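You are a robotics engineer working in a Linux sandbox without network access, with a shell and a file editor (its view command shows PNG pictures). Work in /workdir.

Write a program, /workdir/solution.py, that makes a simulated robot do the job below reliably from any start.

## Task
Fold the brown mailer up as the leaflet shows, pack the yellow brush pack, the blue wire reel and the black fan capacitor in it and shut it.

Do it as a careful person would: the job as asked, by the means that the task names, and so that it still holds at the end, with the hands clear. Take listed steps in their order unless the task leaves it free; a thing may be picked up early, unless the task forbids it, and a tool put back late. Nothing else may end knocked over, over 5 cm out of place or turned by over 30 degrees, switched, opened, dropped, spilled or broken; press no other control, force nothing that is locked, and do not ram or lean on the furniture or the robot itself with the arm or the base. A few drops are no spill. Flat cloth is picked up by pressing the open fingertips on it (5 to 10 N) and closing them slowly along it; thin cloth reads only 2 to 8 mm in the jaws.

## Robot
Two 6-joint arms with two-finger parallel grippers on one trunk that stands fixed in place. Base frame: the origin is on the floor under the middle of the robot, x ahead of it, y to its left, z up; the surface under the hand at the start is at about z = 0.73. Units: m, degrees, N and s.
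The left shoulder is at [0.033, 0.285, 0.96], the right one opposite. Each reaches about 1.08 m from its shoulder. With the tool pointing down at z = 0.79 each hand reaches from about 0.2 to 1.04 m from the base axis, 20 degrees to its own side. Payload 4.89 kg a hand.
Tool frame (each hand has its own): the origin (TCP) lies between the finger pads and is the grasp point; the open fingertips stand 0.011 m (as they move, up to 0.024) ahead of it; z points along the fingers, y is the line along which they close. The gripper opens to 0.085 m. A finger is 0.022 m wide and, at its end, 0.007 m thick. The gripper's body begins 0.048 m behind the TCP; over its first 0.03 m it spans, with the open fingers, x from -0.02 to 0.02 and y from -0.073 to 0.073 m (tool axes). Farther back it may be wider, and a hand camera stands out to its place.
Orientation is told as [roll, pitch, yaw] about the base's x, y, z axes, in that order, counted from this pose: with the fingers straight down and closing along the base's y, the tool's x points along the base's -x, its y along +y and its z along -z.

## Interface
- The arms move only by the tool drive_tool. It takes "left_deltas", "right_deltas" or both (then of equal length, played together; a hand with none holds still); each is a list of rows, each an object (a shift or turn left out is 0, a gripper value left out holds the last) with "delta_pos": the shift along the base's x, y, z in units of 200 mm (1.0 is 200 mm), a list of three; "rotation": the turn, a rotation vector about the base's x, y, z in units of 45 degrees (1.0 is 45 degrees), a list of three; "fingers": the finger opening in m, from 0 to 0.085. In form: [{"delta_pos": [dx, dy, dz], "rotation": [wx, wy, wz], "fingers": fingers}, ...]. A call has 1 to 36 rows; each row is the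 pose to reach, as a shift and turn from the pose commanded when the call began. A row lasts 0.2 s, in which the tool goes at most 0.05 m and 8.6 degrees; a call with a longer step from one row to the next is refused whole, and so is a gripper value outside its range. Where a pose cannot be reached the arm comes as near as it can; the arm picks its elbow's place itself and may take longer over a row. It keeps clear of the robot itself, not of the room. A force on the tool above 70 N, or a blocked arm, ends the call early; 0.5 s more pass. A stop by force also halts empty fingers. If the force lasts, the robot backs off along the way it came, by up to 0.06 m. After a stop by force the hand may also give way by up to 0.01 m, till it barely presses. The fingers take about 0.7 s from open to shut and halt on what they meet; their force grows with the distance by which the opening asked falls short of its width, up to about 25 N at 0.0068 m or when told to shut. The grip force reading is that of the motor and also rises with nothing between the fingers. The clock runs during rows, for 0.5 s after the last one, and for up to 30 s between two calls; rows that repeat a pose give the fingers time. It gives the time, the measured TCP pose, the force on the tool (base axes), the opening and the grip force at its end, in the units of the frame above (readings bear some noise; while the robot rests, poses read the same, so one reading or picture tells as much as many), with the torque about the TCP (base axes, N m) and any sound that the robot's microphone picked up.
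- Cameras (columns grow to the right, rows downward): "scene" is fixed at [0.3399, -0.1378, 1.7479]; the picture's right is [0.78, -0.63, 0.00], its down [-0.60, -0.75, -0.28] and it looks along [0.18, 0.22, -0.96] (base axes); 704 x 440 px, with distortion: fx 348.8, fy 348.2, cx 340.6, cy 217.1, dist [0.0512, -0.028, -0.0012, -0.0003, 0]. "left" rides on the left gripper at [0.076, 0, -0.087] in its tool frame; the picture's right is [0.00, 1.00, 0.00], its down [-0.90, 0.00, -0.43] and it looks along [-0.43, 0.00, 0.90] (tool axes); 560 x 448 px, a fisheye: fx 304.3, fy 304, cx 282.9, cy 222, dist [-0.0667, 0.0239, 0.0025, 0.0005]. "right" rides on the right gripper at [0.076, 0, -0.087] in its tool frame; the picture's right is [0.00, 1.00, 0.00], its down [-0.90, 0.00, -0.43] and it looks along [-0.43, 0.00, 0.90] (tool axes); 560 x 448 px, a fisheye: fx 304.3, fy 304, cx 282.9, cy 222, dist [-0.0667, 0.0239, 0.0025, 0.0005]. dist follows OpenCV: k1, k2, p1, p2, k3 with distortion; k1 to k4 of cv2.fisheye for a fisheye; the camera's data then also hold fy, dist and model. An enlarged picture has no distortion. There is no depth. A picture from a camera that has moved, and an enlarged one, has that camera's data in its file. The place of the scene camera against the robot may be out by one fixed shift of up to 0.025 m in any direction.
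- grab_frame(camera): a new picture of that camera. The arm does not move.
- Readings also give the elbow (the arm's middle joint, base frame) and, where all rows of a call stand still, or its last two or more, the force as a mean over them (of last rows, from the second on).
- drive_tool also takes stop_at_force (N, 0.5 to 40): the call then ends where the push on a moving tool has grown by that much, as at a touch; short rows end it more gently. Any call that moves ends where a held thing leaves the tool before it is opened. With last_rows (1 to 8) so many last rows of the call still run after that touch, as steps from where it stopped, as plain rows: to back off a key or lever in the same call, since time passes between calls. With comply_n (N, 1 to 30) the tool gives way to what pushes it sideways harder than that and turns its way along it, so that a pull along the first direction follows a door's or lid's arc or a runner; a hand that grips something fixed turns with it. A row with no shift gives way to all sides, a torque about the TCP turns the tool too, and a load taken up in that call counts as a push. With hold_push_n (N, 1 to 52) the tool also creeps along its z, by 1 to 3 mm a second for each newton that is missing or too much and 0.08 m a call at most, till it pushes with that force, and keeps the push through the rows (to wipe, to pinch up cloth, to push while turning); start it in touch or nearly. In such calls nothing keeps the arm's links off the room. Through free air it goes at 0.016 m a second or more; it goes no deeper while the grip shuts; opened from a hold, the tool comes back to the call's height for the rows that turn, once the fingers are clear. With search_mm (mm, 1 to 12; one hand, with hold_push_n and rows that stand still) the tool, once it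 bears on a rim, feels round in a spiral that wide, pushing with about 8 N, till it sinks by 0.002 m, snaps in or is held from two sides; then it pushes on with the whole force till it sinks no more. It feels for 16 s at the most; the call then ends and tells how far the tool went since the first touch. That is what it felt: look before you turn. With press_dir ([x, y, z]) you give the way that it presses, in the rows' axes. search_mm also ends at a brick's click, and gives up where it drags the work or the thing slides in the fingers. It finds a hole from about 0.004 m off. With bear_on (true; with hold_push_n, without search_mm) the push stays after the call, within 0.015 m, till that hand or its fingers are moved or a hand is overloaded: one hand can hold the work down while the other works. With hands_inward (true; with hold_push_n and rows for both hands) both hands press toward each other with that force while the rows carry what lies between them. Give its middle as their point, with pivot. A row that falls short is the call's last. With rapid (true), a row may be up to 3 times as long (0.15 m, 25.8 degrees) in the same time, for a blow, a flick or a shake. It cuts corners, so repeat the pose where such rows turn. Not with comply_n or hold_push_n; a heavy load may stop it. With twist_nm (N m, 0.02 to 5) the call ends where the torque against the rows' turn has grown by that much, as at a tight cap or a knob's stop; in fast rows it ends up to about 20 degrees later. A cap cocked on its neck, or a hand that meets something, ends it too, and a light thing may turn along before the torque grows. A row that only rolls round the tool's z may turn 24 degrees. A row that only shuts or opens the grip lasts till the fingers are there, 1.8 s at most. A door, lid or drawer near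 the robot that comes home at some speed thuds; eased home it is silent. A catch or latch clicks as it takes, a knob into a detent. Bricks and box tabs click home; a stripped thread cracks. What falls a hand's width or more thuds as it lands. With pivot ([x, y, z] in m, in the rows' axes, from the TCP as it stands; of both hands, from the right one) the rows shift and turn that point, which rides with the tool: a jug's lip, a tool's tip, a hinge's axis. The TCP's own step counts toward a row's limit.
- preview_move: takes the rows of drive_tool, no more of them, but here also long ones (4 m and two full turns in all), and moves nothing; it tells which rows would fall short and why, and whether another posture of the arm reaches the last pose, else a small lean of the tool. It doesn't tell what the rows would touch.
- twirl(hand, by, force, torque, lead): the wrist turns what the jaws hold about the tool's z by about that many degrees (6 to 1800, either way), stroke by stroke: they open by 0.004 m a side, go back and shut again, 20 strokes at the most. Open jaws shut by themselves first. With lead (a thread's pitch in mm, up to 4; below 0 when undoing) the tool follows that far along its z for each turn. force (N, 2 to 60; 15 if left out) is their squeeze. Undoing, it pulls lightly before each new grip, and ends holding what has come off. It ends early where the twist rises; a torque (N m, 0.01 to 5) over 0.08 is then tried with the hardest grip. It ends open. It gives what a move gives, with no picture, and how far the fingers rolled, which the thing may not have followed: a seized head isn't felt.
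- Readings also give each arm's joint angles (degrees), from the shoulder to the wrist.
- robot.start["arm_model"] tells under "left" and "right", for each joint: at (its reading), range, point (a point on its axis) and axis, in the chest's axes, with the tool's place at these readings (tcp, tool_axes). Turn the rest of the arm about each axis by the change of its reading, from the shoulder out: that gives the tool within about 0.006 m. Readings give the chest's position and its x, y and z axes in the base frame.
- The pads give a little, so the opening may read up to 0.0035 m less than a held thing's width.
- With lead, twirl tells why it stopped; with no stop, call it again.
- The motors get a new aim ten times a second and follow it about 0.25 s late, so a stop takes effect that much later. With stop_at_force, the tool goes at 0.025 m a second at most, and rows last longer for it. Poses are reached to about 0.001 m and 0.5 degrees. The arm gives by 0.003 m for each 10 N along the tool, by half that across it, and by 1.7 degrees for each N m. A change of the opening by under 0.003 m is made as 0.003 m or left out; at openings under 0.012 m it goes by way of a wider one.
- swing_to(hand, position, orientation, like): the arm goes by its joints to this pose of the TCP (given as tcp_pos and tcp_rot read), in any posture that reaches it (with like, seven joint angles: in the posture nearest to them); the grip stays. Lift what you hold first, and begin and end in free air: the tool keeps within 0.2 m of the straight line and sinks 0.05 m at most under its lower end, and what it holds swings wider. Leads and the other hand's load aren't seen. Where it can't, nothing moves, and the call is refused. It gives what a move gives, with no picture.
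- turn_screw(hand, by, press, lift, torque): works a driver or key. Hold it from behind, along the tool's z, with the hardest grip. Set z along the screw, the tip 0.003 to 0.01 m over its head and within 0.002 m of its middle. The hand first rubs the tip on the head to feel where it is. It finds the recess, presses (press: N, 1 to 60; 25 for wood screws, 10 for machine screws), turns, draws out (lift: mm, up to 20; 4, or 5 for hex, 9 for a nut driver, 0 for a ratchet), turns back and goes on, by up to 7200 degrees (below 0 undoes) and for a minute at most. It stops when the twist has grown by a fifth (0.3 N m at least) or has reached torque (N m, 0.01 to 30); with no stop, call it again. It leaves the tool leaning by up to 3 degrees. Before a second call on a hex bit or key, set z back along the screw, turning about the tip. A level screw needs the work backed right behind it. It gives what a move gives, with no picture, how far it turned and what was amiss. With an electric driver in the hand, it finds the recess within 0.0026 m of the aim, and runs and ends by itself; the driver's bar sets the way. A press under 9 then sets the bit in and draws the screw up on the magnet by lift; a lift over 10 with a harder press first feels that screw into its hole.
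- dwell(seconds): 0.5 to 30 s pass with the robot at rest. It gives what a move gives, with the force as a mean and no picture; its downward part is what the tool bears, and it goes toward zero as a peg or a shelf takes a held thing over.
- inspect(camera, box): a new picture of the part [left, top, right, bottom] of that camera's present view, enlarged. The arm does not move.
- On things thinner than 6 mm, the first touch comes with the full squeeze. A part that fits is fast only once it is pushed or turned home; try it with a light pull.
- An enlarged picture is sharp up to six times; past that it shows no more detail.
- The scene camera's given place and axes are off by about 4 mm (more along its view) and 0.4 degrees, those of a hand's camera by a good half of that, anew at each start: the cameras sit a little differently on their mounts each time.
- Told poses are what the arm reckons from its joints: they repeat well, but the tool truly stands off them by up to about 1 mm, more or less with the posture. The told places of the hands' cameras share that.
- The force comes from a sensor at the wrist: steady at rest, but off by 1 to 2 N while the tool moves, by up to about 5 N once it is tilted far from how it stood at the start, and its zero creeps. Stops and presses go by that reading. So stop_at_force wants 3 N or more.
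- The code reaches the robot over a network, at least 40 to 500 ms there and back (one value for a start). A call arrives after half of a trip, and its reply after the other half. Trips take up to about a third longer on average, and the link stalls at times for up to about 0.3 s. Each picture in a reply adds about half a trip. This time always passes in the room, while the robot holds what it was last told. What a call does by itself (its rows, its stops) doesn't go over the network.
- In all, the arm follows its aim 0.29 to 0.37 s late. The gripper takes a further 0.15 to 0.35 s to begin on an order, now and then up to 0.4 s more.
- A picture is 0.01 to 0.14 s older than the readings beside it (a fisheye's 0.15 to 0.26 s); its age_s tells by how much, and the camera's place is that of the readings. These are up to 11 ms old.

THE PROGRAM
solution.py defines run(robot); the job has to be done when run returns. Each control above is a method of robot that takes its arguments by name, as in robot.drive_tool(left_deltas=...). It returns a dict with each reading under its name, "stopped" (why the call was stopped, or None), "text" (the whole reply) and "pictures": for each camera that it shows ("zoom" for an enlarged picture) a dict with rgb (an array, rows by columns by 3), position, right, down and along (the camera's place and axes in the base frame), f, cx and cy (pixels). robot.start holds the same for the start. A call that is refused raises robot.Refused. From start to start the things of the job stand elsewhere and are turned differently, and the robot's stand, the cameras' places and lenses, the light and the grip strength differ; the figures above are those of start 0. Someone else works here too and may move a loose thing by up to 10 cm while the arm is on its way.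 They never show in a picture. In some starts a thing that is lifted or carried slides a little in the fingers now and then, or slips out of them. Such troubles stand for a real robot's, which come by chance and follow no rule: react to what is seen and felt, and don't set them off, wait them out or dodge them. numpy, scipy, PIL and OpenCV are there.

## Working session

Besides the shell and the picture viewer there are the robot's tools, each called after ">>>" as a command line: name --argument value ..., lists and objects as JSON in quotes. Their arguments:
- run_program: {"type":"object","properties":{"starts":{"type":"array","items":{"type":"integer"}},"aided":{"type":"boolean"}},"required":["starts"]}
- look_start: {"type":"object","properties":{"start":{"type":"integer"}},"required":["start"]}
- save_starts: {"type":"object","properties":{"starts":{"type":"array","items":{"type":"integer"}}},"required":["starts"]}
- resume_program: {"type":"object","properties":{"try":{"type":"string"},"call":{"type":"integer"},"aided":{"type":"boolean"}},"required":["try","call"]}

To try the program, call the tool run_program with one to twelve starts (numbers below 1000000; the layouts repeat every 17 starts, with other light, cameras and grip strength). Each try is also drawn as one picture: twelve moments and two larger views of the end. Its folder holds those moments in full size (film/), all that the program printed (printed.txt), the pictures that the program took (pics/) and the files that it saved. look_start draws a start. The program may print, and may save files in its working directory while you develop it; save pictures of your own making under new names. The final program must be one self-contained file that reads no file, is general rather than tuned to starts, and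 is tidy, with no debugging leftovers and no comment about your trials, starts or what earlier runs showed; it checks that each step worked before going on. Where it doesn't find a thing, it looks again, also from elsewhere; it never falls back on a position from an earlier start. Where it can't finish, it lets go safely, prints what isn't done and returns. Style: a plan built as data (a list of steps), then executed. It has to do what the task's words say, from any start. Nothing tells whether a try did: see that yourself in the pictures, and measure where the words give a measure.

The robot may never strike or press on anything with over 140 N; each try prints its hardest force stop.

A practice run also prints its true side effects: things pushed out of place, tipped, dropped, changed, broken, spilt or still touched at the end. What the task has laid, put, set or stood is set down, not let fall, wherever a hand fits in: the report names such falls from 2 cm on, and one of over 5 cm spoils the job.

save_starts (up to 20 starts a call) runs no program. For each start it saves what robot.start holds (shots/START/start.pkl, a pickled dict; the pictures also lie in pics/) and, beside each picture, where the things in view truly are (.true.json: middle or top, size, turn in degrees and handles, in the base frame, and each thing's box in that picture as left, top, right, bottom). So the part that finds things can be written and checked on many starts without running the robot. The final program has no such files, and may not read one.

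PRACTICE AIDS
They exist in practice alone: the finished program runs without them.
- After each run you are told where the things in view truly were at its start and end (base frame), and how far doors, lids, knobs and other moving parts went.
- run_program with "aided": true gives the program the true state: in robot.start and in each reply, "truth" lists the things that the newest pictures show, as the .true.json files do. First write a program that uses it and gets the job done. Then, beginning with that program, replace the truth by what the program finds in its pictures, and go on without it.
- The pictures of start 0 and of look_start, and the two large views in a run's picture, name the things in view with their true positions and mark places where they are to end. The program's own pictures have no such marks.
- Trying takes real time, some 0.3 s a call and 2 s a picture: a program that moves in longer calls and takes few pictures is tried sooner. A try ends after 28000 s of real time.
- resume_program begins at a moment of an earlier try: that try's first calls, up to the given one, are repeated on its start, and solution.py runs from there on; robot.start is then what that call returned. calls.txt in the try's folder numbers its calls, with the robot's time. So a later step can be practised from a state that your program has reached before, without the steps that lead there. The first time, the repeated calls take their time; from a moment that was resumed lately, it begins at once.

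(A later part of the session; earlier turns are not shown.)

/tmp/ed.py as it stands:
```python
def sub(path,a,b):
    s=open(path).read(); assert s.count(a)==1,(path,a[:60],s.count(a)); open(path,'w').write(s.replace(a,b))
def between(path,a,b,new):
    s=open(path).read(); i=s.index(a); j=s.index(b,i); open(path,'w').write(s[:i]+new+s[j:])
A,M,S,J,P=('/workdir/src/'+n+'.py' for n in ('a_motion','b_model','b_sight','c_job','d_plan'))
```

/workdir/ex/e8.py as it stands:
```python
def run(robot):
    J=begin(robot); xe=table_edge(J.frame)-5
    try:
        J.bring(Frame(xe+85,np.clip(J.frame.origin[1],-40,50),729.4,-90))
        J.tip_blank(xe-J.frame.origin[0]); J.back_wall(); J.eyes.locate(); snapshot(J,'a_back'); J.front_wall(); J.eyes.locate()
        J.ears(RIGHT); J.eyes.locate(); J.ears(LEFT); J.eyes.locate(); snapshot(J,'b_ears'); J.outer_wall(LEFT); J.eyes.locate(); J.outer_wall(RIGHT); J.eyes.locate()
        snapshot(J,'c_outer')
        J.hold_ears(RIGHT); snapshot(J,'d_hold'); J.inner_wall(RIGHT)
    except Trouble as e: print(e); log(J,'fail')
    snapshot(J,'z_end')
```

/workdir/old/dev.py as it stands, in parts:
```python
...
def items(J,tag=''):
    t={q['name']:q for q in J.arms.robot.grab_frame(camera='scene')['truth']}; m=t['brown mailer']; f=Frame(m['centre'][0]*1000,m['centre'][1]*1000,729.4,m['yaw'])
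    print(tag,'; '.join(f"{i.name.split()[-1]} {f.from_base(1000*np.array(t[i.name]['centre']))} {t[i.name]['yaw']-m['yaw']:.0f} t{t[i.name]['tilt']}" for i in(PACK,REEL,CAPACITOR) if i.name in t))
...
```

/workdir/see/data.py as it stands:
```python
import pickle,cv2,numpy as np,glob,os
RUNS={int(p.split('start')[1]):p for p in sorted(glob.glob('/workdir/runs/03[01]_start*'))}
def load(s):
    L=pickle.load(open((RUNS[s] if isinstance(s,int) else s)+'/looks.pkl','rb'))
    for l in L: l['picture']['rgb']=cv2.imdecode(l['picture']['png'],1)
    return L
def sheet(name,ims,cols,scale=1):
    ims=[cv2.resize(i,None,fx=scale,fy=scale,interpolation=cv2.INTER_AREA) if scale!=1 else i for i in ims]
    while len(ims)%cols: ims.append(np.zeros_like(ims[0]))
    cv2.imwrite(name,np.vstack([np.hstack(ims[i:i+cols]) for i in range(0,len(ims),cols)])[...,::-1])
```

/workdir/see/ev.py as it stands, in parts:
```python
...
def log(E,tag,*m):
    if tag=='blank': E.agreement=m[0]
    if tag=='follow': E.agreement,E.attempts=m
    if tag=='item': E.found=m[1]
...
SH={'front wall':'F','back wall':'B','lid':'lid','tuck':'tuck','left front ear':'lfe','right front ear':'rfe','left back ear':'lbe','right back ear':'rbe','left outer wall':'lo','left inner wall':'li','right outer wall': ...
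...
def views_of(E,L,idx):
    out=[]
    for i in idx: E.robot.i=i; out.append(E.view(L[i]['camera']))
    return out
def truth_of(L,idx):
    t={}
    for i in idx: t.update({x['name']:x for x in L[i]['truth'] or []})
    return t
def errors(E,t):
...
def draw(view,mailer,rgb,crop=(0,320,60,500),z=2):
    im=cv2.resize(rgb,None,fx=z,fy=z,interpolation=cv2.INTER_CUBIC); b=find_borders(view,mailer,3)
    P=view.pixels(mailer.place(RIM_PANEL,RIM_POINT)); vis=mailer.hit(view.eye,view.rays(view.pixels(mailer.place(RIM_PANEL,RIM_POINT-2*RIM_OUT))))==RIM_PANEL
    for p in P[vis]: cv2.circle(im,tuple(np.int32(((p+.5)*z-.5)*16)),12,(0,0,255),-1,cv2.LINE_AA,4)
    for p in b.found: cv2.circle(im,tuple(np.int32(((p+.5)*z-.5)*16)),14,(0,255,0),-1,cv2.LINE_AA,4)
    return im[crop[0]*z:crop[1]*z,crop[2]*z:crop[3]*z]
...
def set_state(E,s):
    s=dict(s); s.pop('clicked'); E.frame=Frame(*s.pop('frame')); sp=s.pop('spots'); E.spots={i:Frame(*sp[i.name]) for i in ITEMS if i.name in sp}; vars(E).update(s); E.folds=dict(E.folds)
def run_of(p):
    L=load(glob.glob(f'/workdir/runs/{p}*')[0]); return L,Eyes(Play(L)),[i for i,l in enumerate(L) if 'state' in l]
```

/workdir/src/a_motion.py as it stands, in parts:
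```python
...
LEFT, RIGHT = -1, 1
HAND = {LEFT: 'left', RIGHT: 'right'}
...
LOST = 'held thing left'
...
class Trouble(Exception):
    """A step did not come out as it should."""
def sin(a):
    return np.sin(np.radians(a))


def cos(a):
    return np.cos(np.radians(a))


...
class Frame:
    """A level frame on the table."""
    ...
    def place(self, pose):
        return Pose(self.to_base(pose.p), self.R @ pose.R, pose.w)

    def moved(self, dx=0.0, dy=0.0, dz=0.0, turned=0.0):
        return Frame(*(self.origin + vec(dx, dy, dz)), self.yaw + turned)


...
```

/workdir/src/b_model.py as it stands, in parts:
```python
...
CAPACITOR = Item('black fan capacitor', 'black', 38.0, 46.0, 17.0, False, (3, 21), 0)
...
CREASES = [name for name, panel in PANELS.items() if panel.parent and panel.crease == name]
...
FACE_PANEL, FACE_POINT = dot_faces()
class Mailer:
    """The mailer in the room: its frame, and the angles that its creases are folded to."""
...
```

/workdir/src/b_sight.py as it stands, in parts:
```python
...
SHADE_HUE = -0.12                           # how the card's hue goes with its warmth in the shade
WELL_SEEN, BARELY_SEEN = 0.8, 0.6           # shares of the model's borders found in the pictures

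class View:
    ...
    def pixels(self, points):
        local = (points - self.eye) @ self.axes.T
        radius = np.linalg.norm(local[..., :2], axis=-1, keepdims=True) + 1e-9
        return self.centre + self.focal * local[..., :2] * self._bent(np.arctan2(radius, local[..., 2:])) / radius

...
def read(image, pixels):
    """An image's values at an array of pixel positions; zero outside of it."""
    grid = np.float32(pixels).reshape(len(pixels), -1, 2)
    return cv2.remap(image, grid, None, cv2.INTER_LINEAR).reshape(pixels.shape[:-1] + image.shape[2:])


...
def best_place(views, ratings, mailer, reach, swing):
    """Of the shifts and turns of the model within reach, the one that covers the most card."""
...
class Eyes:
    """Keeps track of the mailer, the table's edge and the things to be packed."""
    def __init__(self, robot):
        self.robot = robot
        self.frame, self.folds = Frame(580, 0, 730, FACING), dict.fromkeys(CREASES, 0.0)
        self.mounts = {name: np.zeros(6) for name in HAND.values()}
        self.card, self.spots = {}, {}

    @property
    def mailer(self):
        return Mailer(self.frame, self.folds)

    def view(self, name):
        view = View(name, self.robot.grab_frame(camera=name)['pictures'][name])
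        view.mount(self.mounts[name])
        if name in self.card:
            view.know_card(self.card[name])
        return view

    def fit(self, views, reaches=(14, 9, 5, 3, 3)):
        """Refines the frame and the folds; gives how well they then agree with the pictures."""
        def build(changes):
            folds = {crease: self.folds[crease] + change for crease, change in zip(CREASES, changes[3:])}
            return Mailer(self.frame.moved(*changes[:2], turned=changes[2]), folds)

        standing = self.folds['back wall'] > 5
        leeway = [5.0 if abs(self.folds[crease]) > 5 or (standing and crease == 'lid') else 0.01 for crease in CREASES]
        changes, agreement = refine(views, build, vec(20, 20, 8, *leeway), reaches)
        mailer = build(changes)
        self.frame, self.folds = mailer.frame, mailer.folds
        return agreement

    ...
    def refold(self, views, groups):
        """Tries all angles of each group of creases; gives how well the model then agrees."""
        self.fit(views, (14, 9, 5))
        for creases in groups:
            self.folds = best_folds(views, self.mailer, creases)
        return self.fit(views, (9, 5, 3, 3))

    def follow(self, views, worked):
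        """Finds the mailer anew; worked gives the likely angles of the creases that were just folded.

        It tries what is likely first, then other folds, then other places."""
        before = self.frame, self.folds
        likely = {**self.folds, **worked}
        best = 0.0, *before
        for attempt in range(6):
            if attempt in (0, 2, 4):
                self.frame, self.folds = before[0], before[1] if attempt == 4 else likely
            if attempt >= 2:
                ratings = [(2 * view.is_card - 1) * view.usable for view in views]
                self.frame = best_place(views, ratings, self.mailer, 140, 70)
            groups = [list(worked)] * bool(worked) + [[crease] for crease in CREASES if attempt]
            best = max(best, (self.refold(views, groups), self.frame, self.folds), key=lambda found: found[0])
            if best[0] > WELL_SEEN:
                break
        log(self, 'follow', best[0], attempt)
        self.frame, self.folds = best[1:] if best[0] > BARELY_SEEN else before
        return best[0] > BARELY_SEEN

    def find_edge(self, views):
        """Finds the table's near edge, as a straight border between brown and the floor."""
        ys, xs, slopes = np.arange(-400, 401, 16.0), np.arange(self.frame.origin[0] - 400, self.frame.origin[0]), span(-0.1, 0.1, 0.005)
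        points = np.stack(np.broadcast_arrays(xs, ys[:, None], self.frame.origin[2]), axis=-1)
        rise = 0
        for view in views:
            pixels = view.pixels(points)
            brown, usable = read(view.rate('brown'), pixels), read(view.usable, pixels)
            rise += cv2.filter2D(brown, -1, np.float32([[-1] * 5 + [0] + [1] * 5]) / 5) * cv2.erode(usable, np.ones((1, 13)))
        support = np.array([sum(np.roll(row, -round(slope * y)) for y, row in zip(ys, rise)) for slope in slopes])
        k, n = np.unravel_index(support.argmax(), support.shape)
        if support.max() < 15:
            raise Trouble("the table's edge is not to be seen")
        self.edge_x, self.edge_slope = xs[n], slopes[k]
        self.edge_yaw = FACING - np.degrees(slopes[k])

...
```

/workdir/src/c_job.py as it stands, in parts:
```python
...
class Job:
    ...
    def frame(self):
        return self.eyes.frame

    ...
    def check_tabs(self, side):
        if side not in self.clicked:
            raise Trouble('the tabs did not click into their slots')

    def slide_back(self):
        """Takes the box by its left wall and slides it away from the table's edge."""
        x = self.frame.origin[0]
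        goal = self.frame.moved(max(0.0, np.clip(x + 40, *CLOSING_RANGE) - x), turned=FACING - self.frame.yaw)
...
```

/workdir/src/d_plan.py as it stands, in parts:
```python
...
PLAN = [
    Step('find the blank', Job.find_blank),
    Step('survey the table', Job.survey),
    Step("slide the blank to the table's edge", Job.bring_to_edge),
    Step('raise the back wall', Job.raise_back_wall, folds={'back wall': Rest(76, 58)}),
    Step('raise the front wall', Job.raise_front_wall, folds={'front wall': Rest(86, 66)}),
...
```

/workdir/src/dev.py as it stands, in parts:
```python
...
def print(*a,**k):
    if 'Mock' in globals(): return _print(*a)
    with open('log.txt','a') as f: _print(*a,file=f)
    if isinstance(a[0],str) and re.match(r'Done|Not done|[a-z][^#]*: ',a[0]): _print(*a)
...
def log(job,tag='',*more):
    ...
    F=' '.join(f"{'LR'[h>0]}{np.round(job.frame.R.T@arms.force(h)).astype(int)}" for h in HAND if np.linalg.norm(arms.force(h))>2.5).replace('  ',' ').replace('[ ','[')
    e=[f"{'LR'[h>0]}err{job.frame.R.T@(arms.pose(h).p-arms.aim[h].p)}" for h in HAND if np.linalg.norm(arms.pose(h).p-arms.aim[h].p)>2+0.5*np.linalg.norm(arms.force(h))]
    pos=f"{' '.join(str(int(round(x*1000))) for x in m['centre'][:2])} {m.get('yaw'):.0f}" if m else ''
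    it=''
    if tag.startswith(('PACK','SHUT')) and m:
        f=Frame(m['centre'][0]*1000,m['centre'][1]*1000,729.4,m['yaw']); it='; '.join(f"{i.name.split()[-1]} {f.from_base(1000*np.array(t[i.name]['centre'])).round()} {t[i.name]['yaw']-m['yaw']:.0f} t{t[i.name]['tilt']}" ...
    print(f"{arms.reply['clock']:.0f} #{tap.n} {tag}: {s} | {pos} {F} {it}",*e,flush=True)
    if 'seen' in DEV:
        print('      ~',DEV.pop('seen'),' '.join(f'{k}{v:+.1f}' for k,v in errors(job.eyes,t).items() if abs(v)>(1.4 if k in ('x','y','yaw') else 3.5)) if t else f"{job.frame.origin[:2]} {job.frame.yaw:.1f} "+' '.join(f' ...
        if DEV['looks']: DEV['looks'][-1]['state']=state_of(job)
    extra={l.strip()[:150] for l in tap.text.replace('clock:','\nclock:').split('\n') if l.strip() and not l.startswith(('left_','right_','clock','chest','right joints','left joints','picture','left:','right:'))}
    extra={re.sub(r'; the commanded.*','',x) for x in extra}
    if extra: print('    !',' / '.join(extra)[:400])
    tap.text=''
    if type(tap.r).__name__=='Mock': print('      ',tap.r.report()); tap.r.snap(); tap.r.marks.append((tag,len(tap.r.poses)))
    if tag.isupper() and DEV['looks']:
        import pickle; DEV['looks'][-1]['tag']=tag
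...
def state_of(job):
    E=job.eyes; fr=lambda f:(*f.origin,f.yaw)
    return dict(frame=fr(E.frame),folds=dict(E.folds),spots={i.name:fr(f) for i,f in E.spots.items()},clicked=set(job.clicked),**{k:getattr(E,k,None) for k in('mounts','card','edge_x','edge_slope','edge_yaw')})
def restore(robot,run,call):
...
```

```bash
cd /workdir && cat see/ev.py; ls see; cat see/e8.py; grep -E "^\S+ #\S+ [A-Z ']+:" -A1 runs/035_start106/log.txt | grep -v '^--' | cut -c1-200
```

```text
import sys,time; sys.path.insert(0,'/workdir/see')
from data import *
for f in ('a_motion','b_model','b_sight','c_job','d_plan'): exec(compile(open(f'/workdir/src/{f}.py').read(),f,'exec'))
def log(E,tag,*m):
    if tag=='blank': E.agreement=m[0]
    if tag=='follow': E.agreement,E.attempts=m
    if tag=='item': E.found=m[1]
np.set_printoptions(precision=1,suppress=True,linewidth=200)
SH={'front wall':'F','back wall':'B','lid':'lid','tuck':'tuck','left front ear':'lfe','right front ear':'rfe','left back ear':'lbe','right back ear':'rbe','left outer wall':'lo','left inner wall':'li','right outer wall':'ro','right inner wall':'ri','left wing':'lw','right wing':'rw'}
TN={n:'brown mailer '+n.replace('wing','lid wing').replace('tuck','tuck flap') for n in PANELS}
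class Play:
    def __init__(s,L): s.L=L; s.i=0
    def grab_frame(s,camera):
        l=s.L[s.i]; return {'pictures':{camera:l['picture']},**l['tcp']}
def views_of(E,L,idx):
    out=[]
    for i in idx: E.robot.i=i; out.append(E.view(L[i]['camera']))
    return out
def truth_of(L,idx):
    t={}
    for i in idx: t.update({x['name']:x for x in L[i]['truth'] or []})
    return t
def errors(E,t):
    m=t.get('brown mailer'); e={}
    if m: e['x'],e['y']=E.frame.origin[:2]-1000*np.array(m['centre'][:2]); e['yaw']=E.frame.yaw-m['yaw']
    for c in CREASES:
        if TN[c] in t:
            v=t[TN[c]]['now']
            if 'inner' in c:
                k=TN[c].replace('inner wall','wall top')
                if k not in t: continue
                v=(v+t[k]['now'])/2
            e[SH[c]]=E.folds[c]-v
    return e
def draw(view,mailer,rgb,crop=(0,320,60,500),z=2):
    im=cv2.resize(rgb,None,fx=z,fy=z,interpolation=cv2.INTER_CUBIC); b=find_borders(view,mailer,3)
    P=view.pixels(mailer.place(RIM_PANEL,RIM_POINT)); vis=mailer.hit(view.eye,view.rays(view.pixels(mailer.place(RIM_PANEL,RIM_POINT-2*RIM_OUT))))==RIM_PANEL
    for p in P[vis]: cv2.circle(im,tuple(np.int32(((p+.5)*z-.5)*16)),12,(0,0,255),-1,cv2.LINE_AA,4)
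    for p in b.found: cv2.circle(im,tuple(np.int32(((p+.5)*z-.5)*16)),14,(0,255,0),-1,cv2.LINE_AA,4)
    return im[crop[0]*z:crop[1]*z,crop[2]*z:crop[3]*z]
def begin(s):
    L=load(s); E=Eyes(Play(L)); ok=E.find_blank(views_of(E,L,[0,1])); e0=errors(E,truth_of(L,[0,1]))
    V=views_of(E,L,range(4,10)); E.frame=Frame(*E.frame.origin[:2],729.3,E.frame.yaw); E.a0=E.agreement; ok=(ok,E.find_blank(V)); return L,E,V,ok,e0
def set_state(E,s):
    s=dict(s); s.pop('clicked'); E.frame=Frame(*s.pop('frame')); sp=s.pop('spots'); E.spots={i:Frame(*sp[i.name]) for i in ITEMS if i.name in sp}; vars(E).update(s); E.folds=dict(E.folds)
def run_of(p):
    L=load(glob.glob(f'/workdir/runs/{p}*')[0]); return L,Eyes(Play(L)),[i for i,l in enumerate(L) if 'state' in l]
data.py
e1.py
e2.py
e3.py
e4.py
e5.py
e6.py
e7.py
e8.py
e9.py
ev.py
up.py
from ev import *
L,E,I=run_of('032_start102'); print([(i,L[i].get('tag')) for i in I])
k=[n for n,i in enumerate(I) if L[i].get('tag') in('RAISE THE FRONT WALL','TROUBLE')][0]; i=I[k]
set_state(E,L[I[k-1]]['state']); V=views_of(E,L,[i-1,i]); E.follow(V,{'front wall':(62,100)}); print(E.agreement,E.attempts,errors(E,truth_of(L,[i-1,i])))
sheet('/workdir/m1.png',[draw(v,E.mailer,L[j]['picture']['rgb']) for v,j in zip(V,(i-1,i))],2)
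6 #6 FIND THE BLANK:  | 530 81 -90  
      ~ 0.99 0 x-5.3 y+4.6
35 #24 SURVEY THE TABLE:  | 530 81 -90  
      ~ 0.97 0 x-1.8
65 #45 SLIDE THE BLANK TO THE TABLE'S EDGE:  | 430 44 -90  
      ~ 0.97 0 x-1.7
113 #64 RAISE THE BACK WALL: lid=6 | 426 46 -90  
      ~ 0.91 0 x-2.3 lid+4.1
146 #76 RAISE THE FRONT WALL: F=87 lfe=-13 rfe=-13 | 425 46 -90  
      ~ 0.85 1 rw-4.9
188 #89 TURN IN THE RIGHT EARS: rfe=92 | 425 46 -90  
      ~ 0.80 0 rw-4.9
228 #102 TURN IN THE LEFT EARS: lfe=92 | 425 46 -90  
      ~ 0.81 0 x-1.5 rfe+3.7 rw-4.8
252 #114 RAISE THE LEFT OUTER WALL: F=88 lo=41 lt=1 li=1 | 424 45 -90  
      ~ 0.84 0 rfe+4.2 rbe+3.6 rw-4.8
283 #132 RAISE THE RIGHT OUTER WALL: F=88 rt=1 ri=1 | 424 45 -89  
      ~ 0.85 0 x-2.3 rw-4.8
335 #161 ROLL DOWN THE RIGHT INNER WALL:  | 425 44 -90  
      ~ 0.83 1 x-1.6 rfe+8.6
381 #187 ROLL DOWN THE LEFT INNER WALL: lid=4 | 424 44 -90  
      ~ 0.77 5 x-1.7 lid+4.4 rfe+7.9
381 #187 TROUBLE:  | 424 44 -90  
400 #192 pushed:  | 424 44 -90 R[0 -3 19] 
436 #217 ROLL DOWN THE LEFT INNER WALL:  | 424 44 -90  
      ~ 0.80 1 x-1.5 lfe+4.4 rfe+6.5
449 #224 SLIDE THE BOX BACK FROM THE TABLE'S EDGE: lt=92 | 502 43 -90  
      ~ 0.80 0 lid+4.0 lfe+4.2 rfe+6.6
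493 #241 PACK THE YELLOW BRUSH PACK:  | 503 43 -90  pack [-58.   5.  12.] 181 t0; reel [258. 101.   9.] -46 t0; capacitor [-352.   87.    9.] 196 t0
      ~ 0.77 5 x-2.0 y-1.4 lid+3.6 lfe+5.8 rfe+7.1
529 #254 PACK THE BLUE WIRE REEL:  | 503 43 -90  pack [-58.   5.  12.] 181 t0; reel [ 55. -21.  12.] -46 t0; capacitor [-352.   87.    9.] 196 t0
      ~ 0.74 5 x-2.0 lid+3.9 lfe+6.4 li-3.9 rfe+4.4
562 #267 PACK THE BLACK FAN CAPACITOR:  | 503 43 -90  pack [-58.   5.  12.] 181 t0; reel [ 55. -21.  12.] -46 t0; capacitor [ 4. 17. 12.] 180 t0
      ~ 0.76 5 lfe+7.0 rfe+5.1
596 #280 FOLD THE RIGHT WING: lid=3 rw=95 | 503 43 -90  
      ~ 0.77 5 lfe+8.3 rfe+5.1 rw+3.9
629 #292 FOLD THE LEFT WING: lid=4 lw=94 | 503 42 -90  
      ~ 0.78 5 lfe+7.9 lw+6.7 rfe+3.6 rw+5.0
660 #305 FOLD THE TUCK: lid=-1 tuck=45 | 503 41 -90  
      ~ 0.75 5 tuck+8.1 lfe+5.7 rfe+5.5 rw+5.1
706 #321 SHUT THE LID: li=88 | 503 41 -90  pack [-58.   6.  12.] 181 t0; reel [ 54. -20.  12.] -47 t0; capacitor [ 4. 18. 12.] 180 t0
      ~ 0.85 0 y-1.4 lid+8.0 lfe+5.7 rfe+5.5 rw+5.1
```

```bash
cd /workdir && cat > see/e10.py <<'E'
from ev import *
L,E,I=run_of('035_start106'); ims=[]
for tag in ('PACK THE BLACK FAN CAPACITOR','FOLD THE TUCK','SHUT THE LID'):
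    i=[i for i in I if L[i].get('tag')==tag][0]; set_state(E,L[i]['state']); V=views_of(E,L,[i-1,i])
    ims+=[draw(v,E.mailer,L[j]['picture']['rgb'],crop=(10,300,120,440),z=2) for v,j in zip(V,(i-1,i))]
sheet('/workdir/m1.png',ims,2)
E
cd see && python3 e10.py
```

```text
(no output)
```

View /workdir/m1.png

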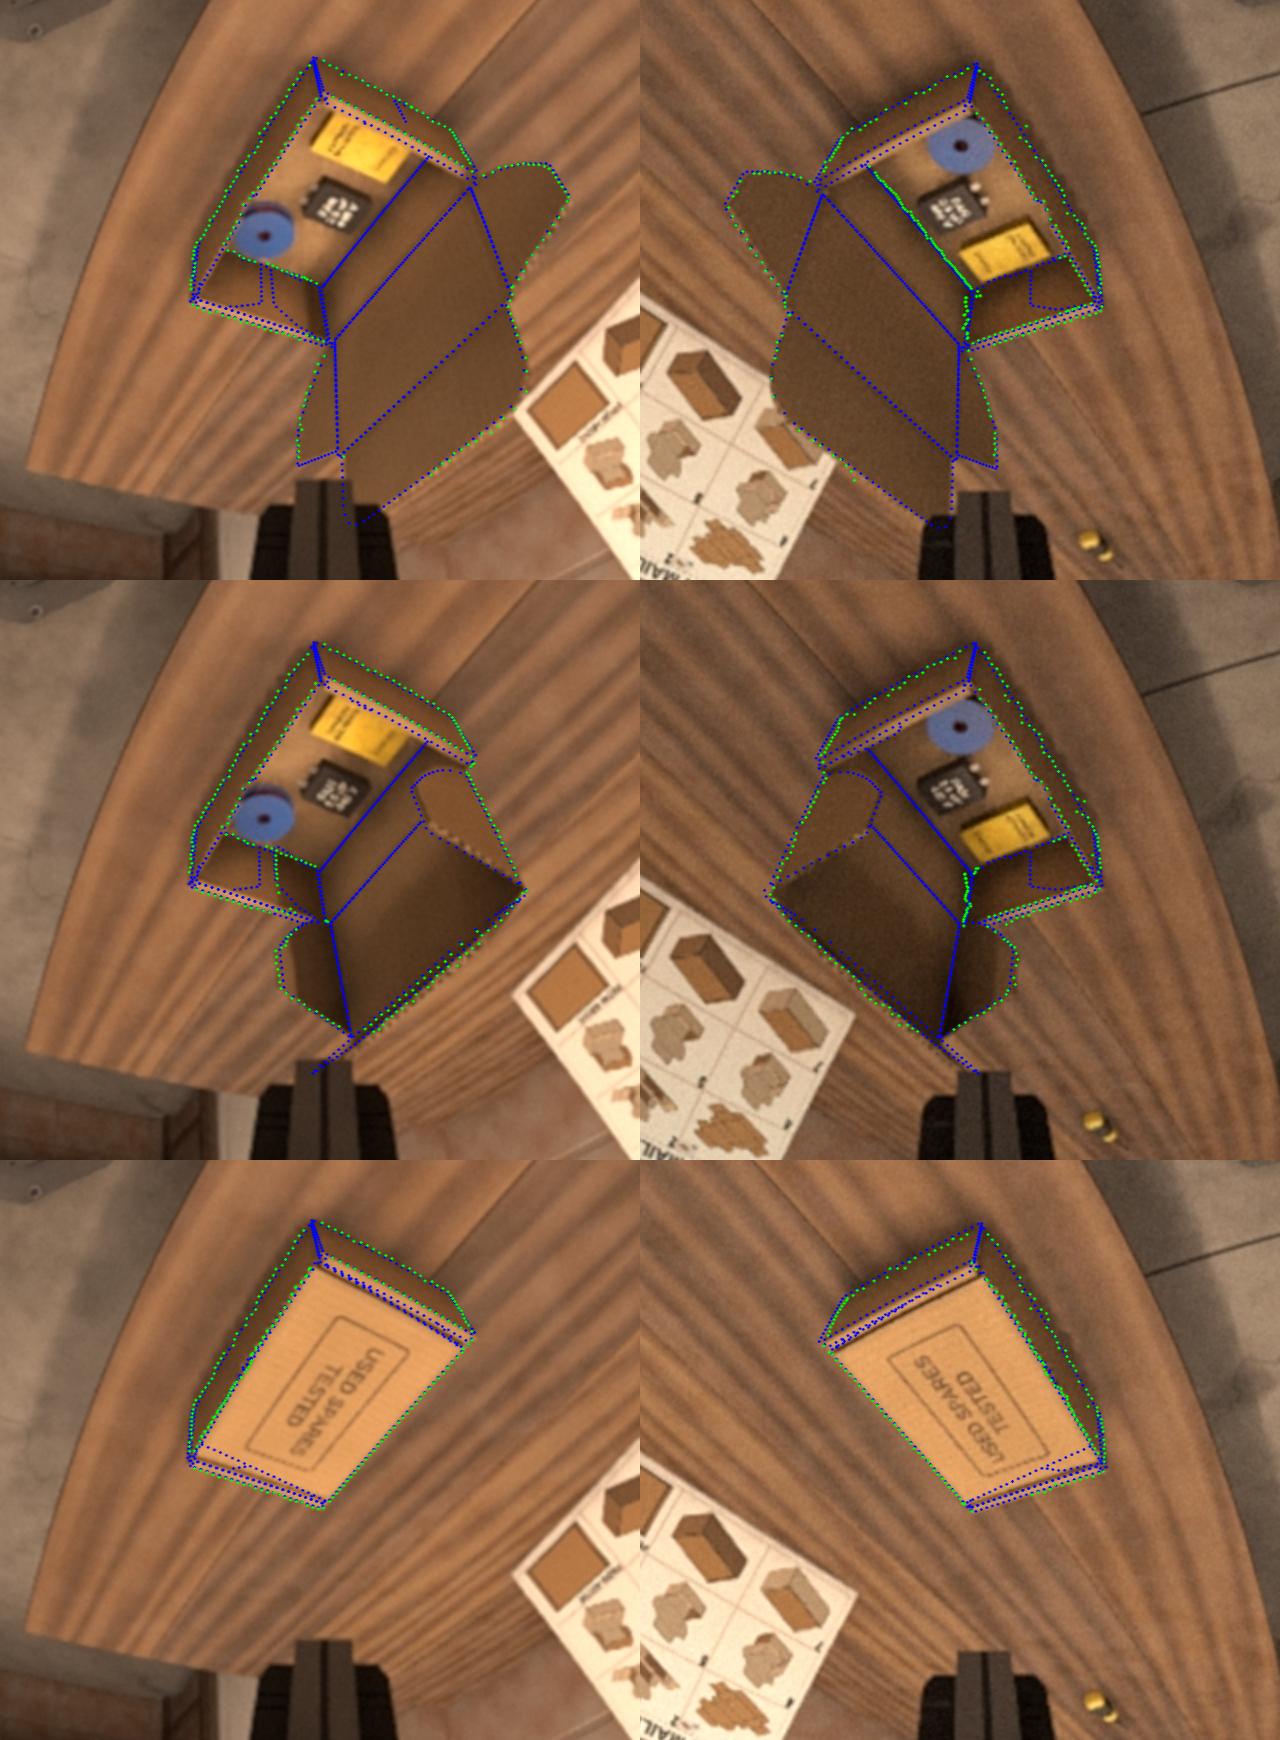

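```bash
cd /workdir && python3 - <<'E'
exec(open('/tmp/ed.py').read())
# locked creases
sub(S,"        self.card, self.spots = {}, {}\n","        self.card, self.spots, self.locked = {}, {}, set()\n")
sub(S,"""        standing = self.folds['back wall'] > 5
        leeway = [5.0 if abs(self.folds[crease]) > 5 or (standing and crease == 'lid') else 0.01 for crease in CREASES]
""","""        bent = {crease for crease in CREASES if abs(self.folds[crease]) > 5} | ({'lid'} if self.folds['back wall'] > 5 else set())
        leeway = [5.0 if crease in bent - self.locked else 0.01 for crease in CREASES]
""")
sub(S,"[[crease] for crease in CREASES if attempt]","[[crease] for crease in CREASES if attempt and crease not in self.locked]")
sub(S,"    def find_edge(self, views):",'''    def lock(self, creases):
        """Takes these creases to stay square from now on."""
        self.locked.update(creases)
        self.folds = {**self.folds, **dict.fromkeys(creases, 90.0)}

    def find_edge(self, views):''')
sub(J,"""            raise Trouble('the tabs did not click into their slots')
""","""            raise Trouble('the tabs did not click into their slots')
        self.eyes.lock([f'{HAND[side]} {panel}' for panel in ('front ear', 'back ear', 'outer wall', 'inner wall')])
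        if len(self.clicked) == 2:
            self.eyes.lock(['front wall', 'back wall'])
""")
sub('/workdir/src/dev.py',"for k in('mounts',","for k in('locked','mounts',")
sub('/workdir/src/dev.py',"**{k:getattr(E,k,None) for k","**{k:__import__('copy').copy(getattr(E,k,None)) for k")
E
cat > see/e11.py <<'E'
from ev import *
import sys
L,E,I=run_of(sys.argv[1]); rng=np.random.default_rng(1)
steps={s.title.upper():s for s in PLAN}
prev=None; locked=set()
for i in I:
    tag=L[i].get('tag')
    if prev is not None and tag in steps and I.index(i)>6:
        out=f'{tag[:28]:28}'
        for d in (0,15,30,60):
            set_state(E,L[prev]['state']); E.locked=set(); E.lock(locked)
            if tag.startswith('SLIDE'): E.frame=Frame(*L[i]['state']['frame'])
            a=rng.uniform(0,360); E.frame=E.frame.moved(d*cos(a),d*sin(a),0,rng.uniform(-d,d)/4)
            V=views_of(E,L,[i-1,i]); WELL_SEEN=0 if d else 0.72; BARELY_SEEN=0; t0=time.time()
            E.follow(V,{c:r.usual for c,r in steps[tag].folds.items()}); e=errors(E,truth_of(L,[i-1,i]))
            out+=f' | {E.agreement:.2f} {E.attempts} {time.time()-t0:.1f}s '+(' '.join(f'{k}{v:+.1f}' for k,v in e.items() if abs(v)>(1.4 if k in ('x','y','yaw') else 3.5)) if not d else f"d{np.hypot(e.get('x',0),e.get('y',0)):.0f} {e.get('yaw',0):.0f}")
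        print(out,flush=True)
    prev=i; cl=L[i]['state']['clicked']
    locked={f'{HAND[s]} {p}' for s in cl for p in ('front ear','back ear','outer wall','inner wall')}|({'front wall','back wall'} if len(cl)==2 else set())
E
cd see && python3 e11.py 035_start106; ls -ld --time-style=full-iso ../runs/030_start0 ../runs/029_start4 ../runs/031_start1 | cut -c24-
```

```text
TURN IN THE RIGHT EARS       | 0.80 0 0.4s rw-4.9 | 0.81 0 0.4s d2 1 | 0.81 0 0.5s d2 1 | 0.80 5 8.6s d2 1
TURN IN THE LEFT EARS        | 0.81 0 0.3s x-1.5 rfe+3.7 rw-4.8 | 0.81 0 0.4s d2 1 | 0.81 0 0.5s d2 1 | 0.81 2 3.9s d2 1
RAISE THE LEFT OUTER WALL    | 0.84 0 0.5s rfe+4.2 rbe+3.6 rw-4.8 | 0.85 0 0.2s d1 1 | 0.85 0 0.2s d1 1 | 0.85 2 2.6s d1 1
RAISE THE RIGHT OUTER WALL   | 0.85 0 0.4s x-2.3 rw-4.8 | 0.85 0 0.3s d2 -0 | 0.85 0 0.3s d2 -0 | 0.86 1 1.5s d2 -0
ROLL DOWN THE RIGHT INNER WA | 0.83 1 2.6s x-1.6 rfe+8.6 | 0.84 0 0.9s d3 -0 | 0.84 1 2.6s d2 0 | 0.84 1 2.4s d2 -0
ROLL DOWN THE LEFT INNER WAL | 0.79 5 8.7s lid+3.7 lfe+4.6 | 0.79 5 8.8s d1 0 | 0.79 5 8.4s d1 0 | 0.36 5 10.0s d62 8
SLIDE THE BOX BACK FROM THE  | 0.83 1 0.8s rw-4.7 | 0.82 1 0.8s d2 0 | 0.82 1 0.8s d2 0 | 0.82 1 0.8s d1 0
PACK THE YELLOW BRUSH PACK   | 0.71 5 4.2s x-1.8 rw-4.7 | 0.72 5 3.4s d2 0 | 0.71 5 4.2s d2 0 | 0.71 5 4.1s d2 0
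PACK THE BLUE WIRE REEL      | 0.72 5 4.2s x-1.8 | 0.72 5 4.1s d2 1 | 0.77 5 4.0s d2 0 | 0.72 5 4.3s d2 1
PACK THE BLACK FAN CAPACITOR | 0.75 5 4.3s x-1.5 | 0.75 5 4.6s d1 0 | 0.74 5 4.4s d1 0 | 0.75 5 3.4s d1 0
FOLD THE RIGHT WING          | 0.77 5 4.2s x-1.5 rw+6.7 | 0.77 5 4.3s d2 -0 | 0.77 5 4.4s d2 -0 | 0.77 5 4.3s d2 -0
FOLD THE LEFT WING           | 0.78 5 3.5s lw+6.2 rw+4.7 | 0.78 5 3.9s d1 -0 | 0.78 5 3.9s d2 -0 | 0.77 5 4.1s d1 -0
FOLD THE TUCK                | 0.69 5 4.0s tuck+11.2 rw+5.7 | 0.69 5 3.4s d1 -0 | 0.69 5 3.8s d1 -0 | 0.69 5 3.7s d1 -0
SHUT THE LID                 | 0.85 0 2.1s y+2.0 lid+9.8 rw+5.1 | 0.84 0 2.0s d2 -0 | 0.84 0 2.0s d2 -0 | 0.84 1 4.5s d2 -0
t 4096 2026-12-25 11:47:22.650629642 +0000 ../runs/029_start4
t 4096 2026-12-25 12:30:14.526723642 +0000 ../runs/030_start0
t 4096 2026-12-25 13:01:33.462792316 +0000 ../runs/031_start1
```

```bash
cd /workdir && python3 - <<'E'
exec(open('/tmp/ed.py').read())
between(S,"        before = self.frame, self.folds\n        likely","        log(self, 'follow'",'''        before, likely = (self.frame, self.folds), {**self.folds, **worked}
        just_worked = [list(worked)] * bool(worked)
        ratings = [(2 * view.is_card - 1) * view.usable for view in views]
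        best = 0.0, *before
        for attempt, folds in enumerate((likely, likely, self.folds)):
            self.frame, self.folds = before[0], folds
            for groups in just_worked, just_worked + [[crease] for crease in CREASES if crease not in self.locked]:
                if attempt:
                    self.frame = best_place(views, ratings, self.mailer, 140, 70)
                best = max(best, (self.refold(views, groups), self.frame, self.folds), key=lambda found: found[0])
            if best[0] > WELL_SEEN:
                break
''')
sub(S,"WELL_SEEN, BARELY_SEEN = 0.8, 0.6 ","WELL_SEEN, BARELY_SEEN = 0.68, 0.55")
E
cat > see/e12.py <<'E'
from ev import *
import sys,ev
rng=np.random.default_rng(int(sys.argv[1]))
steps={s.title.upper():s for s in PLAN}
_rf=Eyes.refold
def rf(E,views,groups):
    a=_rf(E,views,groups); E.trace.append((a,np.linalg.norm(E.frame.origin[:2]-E.true))); return a
Eyes.refold=rf
for run in sys.argv[2:]:
  L,E,I=run_of(run); prev=None; locked=set()
  for i in I:
    tag=L[i].get('tag')
    if prev is not None and tag in steps and I.index(i)>3 and not tag.startswith('SLIDE'):
        out=f'{run[-3:]} {tag[:24]:24}'
        for d in (50,100):
            set_state(E,L[prev]['state']); E.locked=set(); E.lock(locked); E.trace=[]; E.true=np.array(L[i]['state']['frame'][:2])
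            a=rng.uniform(0,360); E.frame=E.frame.moved(d*cos(a),d*sin(a),0,rng.uniform(-d,d)/4)
            V=views_of(E,L,[i-1,i]); ok=E.follow(V,{c:r.usual for c,r in steps[tag].folds.items()})
            out+=' |'+''.join(f' {a:.2f}'+('' if e<5 else f'@{e:.0f}') for a,e in E.trace)+('' if ok else ' LOST')
        print(out,flush=True)
    prev=i; cl=L[i]['state']['clicked']
    locked={f'{HAND[s]} {p}' for s in cl for p in ('front ear','back ear','outer wall','inner wall')}|({'front wall','back wall'} if len(cl)==2 else set())
E
cd see && (python3 e12.py 1 035_start106 > /tmp/o1 & python3 e12.py 2 035_start107 035_start108 > /tmp/o2; wait; cat /tmp/o1 /tmp/o2)
```

```text
106 RAISE THE BACK WALL      | 0.89 0.90 | 0.08@97 0.12@95 0.91 0.90
106 RAISE THE FRONT WALL     | 0.78 0.86 | 0.15@101 0.22@98 0.78 0.85
106 TURN IN THE RIGHT EARS   | 0.16@35 0.32@15 0.80 0.80 | 0.26@95 0.32@79 0.80 0.80
106 TURN IN THE LEFT EARS    | 0.34@54 0.40@50 0.81 0.81 | 0.23@75 0.36@65 0.81 0.81
106 RAISE THE LEFT OUTER WAL | 0.85 0.85 | 0.29@66 0.42@34 0.84 0.85
106 RAISE THE RIGHT OUTER WA | 0.36@36 0.85 | 0.07@98 0.11@94 0.85 0.86
106 ROLL DOWN THE RIGHT INNE | 0.12@51 0.33@46 0.64 0.83 | 0.20@113 0.17@110 0.61 0.85
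106 ROLL DOWN THE LEFT INNER | 0.75 0.79 | 0.10@106 0.24@106 0.23@69 0.19@67 0.20@63 0.25@71 LOST
106 PACK THE YELLOW BRUSH PA | 0.12@49 0.13@50 0.70 0.71 | 0.09@109 0.13@121 0.70 0.71
106 PACK THE BLUE WIRE REEL  | 0.18@16 0.77 | 0.10@105 0.26@107 0.69 0.71
106 PACK THE BLACK FAN CAPAC | 0.13@46 0.18@37 0.71 0.73 | 0.10@88 0.06@85 0.71 0.73
106 FOLD THE RIGHT WING      | 0.68 0.77 | 0.16@108 0.33@107 0.77 0.77
106 FOLD THE LEFT WING       | 0.34@10 0.77 | 0.10@99 0.09@81 0.77 0.77
106 FOLD THE TUCK            | 0.29@59 0.29@59 0.69 0.69 | 0.15@99 0.18@90 0.70 0.69
106 SHUT THE LID             | 0.57@18 0.84 | 0.05@94 0.16@66 0.84 0.85
107 RAISE THE BACK WALL      | 0.98 0.98 | 0.08@94 0.11@90 0.98 0.98
107 RAISE THE FRONT WALL     | 0.86 0.93 | 0.08@85 0.11@81 0.86 0.93
107 TURN IN THE RIGHT EARS   | 0.84 0.91 | 0.04@92 0.08@87 0.87 0.91
107 TURN IN THE LEFT EARS    | 0.89 0.89 | 0.05@107 0.08@99 0.89 0.89
107 RAISE THE LEFT OUTER WAL | 0.91 0.90 | 0.08@114 0.11@116 0.91 0.90
108 RAISE THE BACK WALL      | 0.92 0.91 | 0.07@111 0.12@111 0.92 0.91
108 RAISE THE FRONT WALL     | 0.11@51 0.44@24 0.74 0.78 | 0.05@87 0.08@91 0.73 0.77
108 TURN IN THE RIGHT EARS   | 0.82 0.82 | 0.07@84 0.28@84 0.82 0.83
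108 TURN IN THE LEFT EARS    | 0.83 0.83 | 0.09@100 0.12@99 0.83 0.83
108 RAISE THE LEFT OUTER WAL | 0.12@57 0.23@29 0.84 0.84 | 0.09@90 0.23@88 0.84 0.84
```

```bash
cd /workdir/see && cat > e13.py <<'E'
from ev import *
L,E,I=run_of('035_start106'); ims=[]
print([(i,L[i].get('tag')) for i in I if 'ROLL' in str(L[i].get('tag')) or L[i].get('tag')=='TROUBLE'])
for i in [i for i in I if L[i].get('tag') in('ROLL DOWN THE LEFT INNER WALL','TROUBLE')]:
    set_state(E,L[i]['state']); V=views_of(E,L,[i-1,i]); R=[(2*v.is_card-1)*v.usable for v in V]
    f=best_place(V,R,Mailer(E.frame.moved(60,50,0,10),E.folds),140,70); print(f.origin-E.frame.origin,f.yaw-E.frame.yaw,{SH[c]:round(v) for c,v in E.folds.items()})
    ims+=[np.uint8(np.dstack([127+127*r]*3))[:320] for r in R]
sheet('/workdir/m1.png',ims[:2],2)
E
python3 e13.py
```

```text
[(31, 'ROLL DOWN THE RIGHT INNER WALL'), (33, 'TROUBLE'), (35, 'ROLL DOWN THE LEFT INNER WALL')]
[ 9.9 -0.1  0. ] 1.4285714285714306 {'F': 89, 'B': 87, 'lid': 9, 'tuck': 0, 'lfe': 93, 'lbe': 84, 'lw': 0, 'lo': 88, 'li': 91, 'rfe': 98, 'rbe': 90, 'rw': 0, 'ro': 90, 'ri': 89}
[ 3.  -0.1  0. ] -1.4285714285714306 {'F': 90, 'B': 88, 'lid': 8, 'tuck': 0, 'lfe': 94, 'lbe': 85, 'lw': 0, 'lo': 88, 'li': 91, 'rfe': 96, 'rbe': 97, 'rw': 0, 'ro': 90, 'ri': 90}
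```

View /workdir/m1.png

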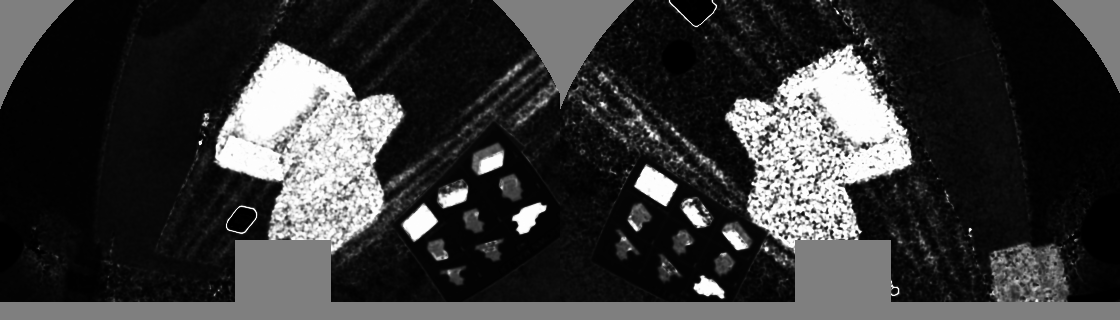

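```bash
cd /workdir && python3 - <<'E'
exec(open('/tmp/ed.py').read())
sub(S,"ratings = [(2 * view.is_card - 1) * view.usable for view in views]","ratings = [np.clip(5 * cv2.blur(view.is_card, (5, 5)) - 2, -1, 0.4) * view.usable for view in views]")
E
cd see && (python3 e12.py 1 035_start106 > /tmp/o1 & python3 e12.py 5 035_start106 035_start109 > /tmp/o2; wait; cat /tmp/o1 /tmp/o2 | cut -c30- )
```

```text
| 0.89 0.90 | 0.08@97 0.12@95 0.91 0.90
| 0.78 0.86 | 0.15@101 0.22@98 0.78 0.85
| 0.16@35 0.32@15 0.80 0.80 | 0.26@95 0.32@79 0.80 0.79
| 0.34@54 0.40@50 0.81 0.81 | 0.23@75 0.36@65 0.81 0.81
| 0.85 0.85 | 0.29@66 0.42@34 0.84 0.85
| 0.36@36 0.85 | 0.07@98 0.11@94 0.85 0.86
| 0.12@51 0.33@46 0.64 0.83 | 0.20@113 0.17@110 0.64 0.84
| 0.75 0.79 | 0.10@106 0.24@106 0.23@69 0.20@68 0.16@70 0.20@68 LOST
| 0.12@49 0.13@50 0.70 0.71 | 0.09@109 0.13@121 0.70 0.70
| 0.18@16 0.77 | 0.10@105 0.26@107 0.69 0.71
| 0.13@46 0.18@37 0.71 0.74 | 0.10@88 0.06@85 0.71 0.74
| 0.68 0.77 | 0.16@108 0.33@107 0.77 0.77
| 0.34@10 0.77 | 0.10@99 0.09@81 0.77 0.77
| 0.29@59 0.29@59 0.69 0.69 | 0.15@99 0.18@90 0.70 0.69
| 0.57@18 0.84 | 0.05@94 0.16@66 0.84 0.85
| 0.91 0.91 | 0.10@57 0.17@40 0.91 0.91
| 0.18@57 0.30@57 0.78 0.85 | 0.07@83 0.10@85 0.78 0.85
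| 0.17@36 0.72 | 0.12@77 0.16@68 0.80 0.80
| 0.20@30 0.77 | 0.08@102 0.13@107 0.81 0.81
| 0.36@11 0.85 | 0.09@87 0.15@87 0.84 0.85
| 0.85 0.86 | 0.10@93 0.14@92 0.85 0.86
| 0.37@8 0.84 | 0.08@114 0.24@119 0.64 0.84
| 0.17@30 0.31@22 0.18@67 0.22@66 0.20@68 0.23@68 LOST | 0.10@106 0.11@98 0.18@68 0.23@58 0.20@68 0.21@59 LOST
| 0.26@41 0.26@41 0.70 0.71 | 0.20@78 0.23@66 0.70 0.71
| 0.33@52 0.30@53 0.69 0.71 | 0.09@90 0.13@91 0.69 0.71
| 0.22@29 0.70 | 0.18@82 0.21@80 0.71 0.74
| 0.26@65 0.23@65 0.77 0.77 | 0.21@107 0.33@107 0.77 0.77
| 0.18@41 0.78 | 0.14@105 0.20@101 0.77 0.77
| 0.11@47 0.11@44 0.70 0.69 | 0.11@117 0.06@125 0.69 0.69
| 0.24@44 0.23@34 0.85 0.84 | 0.41@73 0.55@36 0.84 0.83
| 0.95 0.95 | 0.40@59 0.89
| 0.29@18 0.68 | 0.19@100 0.11@91 0.74 0.75
| 0.23@55 0.29@60 0.81 0.81 | 0.06@102 0.08@104 0.81 0.81
| 0.82 0.83 | 0.05@93 0.12@95 0.83 0.82
| 0.80 0.81 | 0.18@82 0.23@85 0.80 0.81
```

```bash
cd /workdir/see && cat > e13.py <<'E'
from ev import *
L,E,I=run_of('035_start106'); ims=[]; i=35
set_state(E,L[33]['state']); V=views_of(E,L,[i-1,i]); R=[np.clip(5*cv2.blur(v.is_card,(5,5))-2,-1,.4)*v.usable for v in V]
for d in ((60,50,0,10),(-50,0,0,-10),(0,70,0,5),(0,0,0,0)):
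    f=best_place(V,R,Mailer(E.frame.moved(*d),E.folds),140,70); print(f.origin-E.frame.origin,f.yaw-E.frame.yaw)
    P=Mailer(f,E.folds).place(FACE_PANEL[::3],FACE_POINT[::3]); print(sum(read(r,v.pixels(P)).sum() for r,v in zip(R,V)))
    if d[0]==-50:
        for r,v in zip(R,V):
            im=np.uint8(np.dstack([127+127*r]*3)).copy()
            for p in v.pixels(P): cv2.circle(im,tuple(np.int32(p)),1,(255,0,0),-1)
            ims.append(im[:320])
sheet('/workdir/m1.png',ims[:2],2)
E
python3 e13.py
```

```text
[ 3.  -0.1  0. ] -1.4285714285714306
228.93607
[0.1 3.4 0. ] -1.4285714285714306
227.1418
[3.4 3.4 0. ] -0.7142857142857082
228.41832
[3.4 3.4 0. ] -1.4285714285714306
228.46176
```

View /workdir/m1.png

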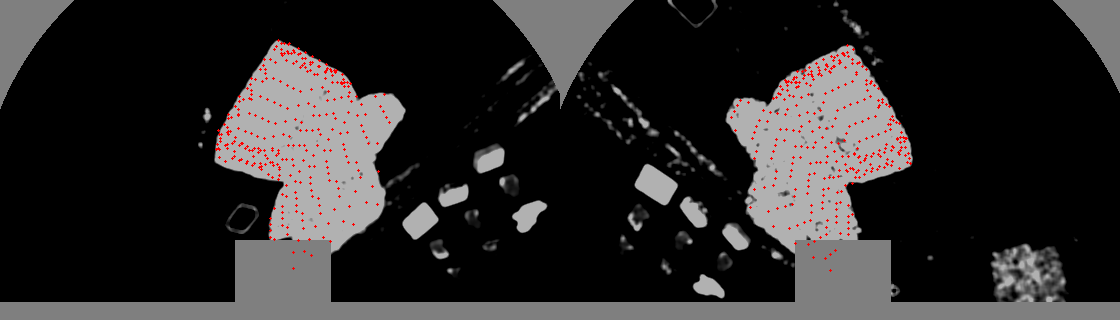

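```bash
cd /workdir/see && cat > e13.py <<'E'
from ev import *
import ev
L,E,I=run_of('035_start106'); i=35; print(I,[L[k].get('tag') for k in (31,33,35)], L[33]['state']['clicked'])
_bp=ev.best_place
def bp(views,ratings,mailer,*a):
    f=_bp(views,ratings,mailer,*a); print('  from',mailer.frame.origin,round(mailer.frame.yaw),'to',f.origin,round(f.yaw),{SH[c]:round(v) for c,v in mailer.folds.items()}); return f
ev.best_place=bp
for d in ((60,50,0,10),(-70,-70,0,20),(100,0,0,-20)):
    set_state(E,L[33]['state']); E.locked=set(); E.lock({f'right {p}' for p in ('front ear','back ear','outer wall','inner wall')}); V=views_of(E,L,[i-1,i]); E.frame=E.frame.moved(*d)
    print(E.follow(V,{'left outer wall':90,'left inner wall':90}),E.frame.origin)
E
python3 e13.py
```

```text
[3, 11, 13, 15, 17, 19, 21, 23, 25, 27, 29, 31, 33, 35, 37, 42, 45, 48, 50, 52, 54, 56] ['ROLL DOWN THE RIGHT INNER WALL', 'TROUBLE', 'ROLL DOWN THE LEFT INNER WALL'] {1}
  from [482.3  93.1 728.7] -80 to [425.3  43.1 728.7] -91 {'F': 89, 'B': 87, 'lid': 9, 'tuck': 0, 'lfe': 93, 'lbe': 84, 'lw': 0, 'lo': 90, 'li': 90, 'rfe': 90, 'rbe': 90, 'rw': 0, 'ro': 90, 'ri': 90}
  from [422.6  43.9 728.7] -90 to [426.   47.3 728.7] -91 {'F': 90, 'B': 88, 'lid': 8, 'tuck': 0, 'lfe': 94, 'lbe': 85, 'lw': 0, 'lo': 88, 'li': 91, 'rfe': 90, 'rbe': 90, 'rw': 0, 'ro': 90, 'ri': 90}
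True [422.6  44.  728.7]
  from [352.3 -26.9 728.7] -70 to [425.7  46.6 728.7] -91 {'F': 89, 'B': 87, 'lid': 9, 'tuck': 0, 'lfe': 93, 'lbe': 84, 'lw': 0, 'lo': 90, 'li': 90, 'rfe': 90, 'rbe': 90, 'rw': 0, 'ro': 90, 'ri': 90}
  from [422.6  43.9 728.7] -90 to [426.   47.3 728.7] -91 {'F': 90, 'B': 88, 'lid': 8, 'tuck': 0, 'lfe': 94, 'lbe': 86, 'lw': 0, 'lo': 88, 'li': 91, 'rfe': 90, 'rbe': 90, 'rw': 0, 'ro': 90, 'ri': 90}
True [422.6  43.9 728.7]
  from [522.3  43.1 728.7] -110 to [425.5  46.6 728.7] -91 {'F': 89, 'B': 87, 'lid': 9, 'tuck': 0, 'lfe': 93, 'lbe': 84, 'lw': 0, 'lo': 90, 'li': 90, 'rfe': 90, 'rbe': 90, 'rw': 0, 'ro': 90, 'ri': 90}
  from [422.6  43.9 728.7] -90 to [426.   47.3 728.7] -91 {'F': 90, 'B': 88, 'lid': 8, 'tuck': 0, 'lfe': 94, 'lbe': 85, 'lw': 0, 'lo': 88, 'li': 90, 'rfe': 90, 'rbe': 90, 'rw': 0, 'ro': 90, 'ri': 90}
True [422.6  43.9 728.7]
```

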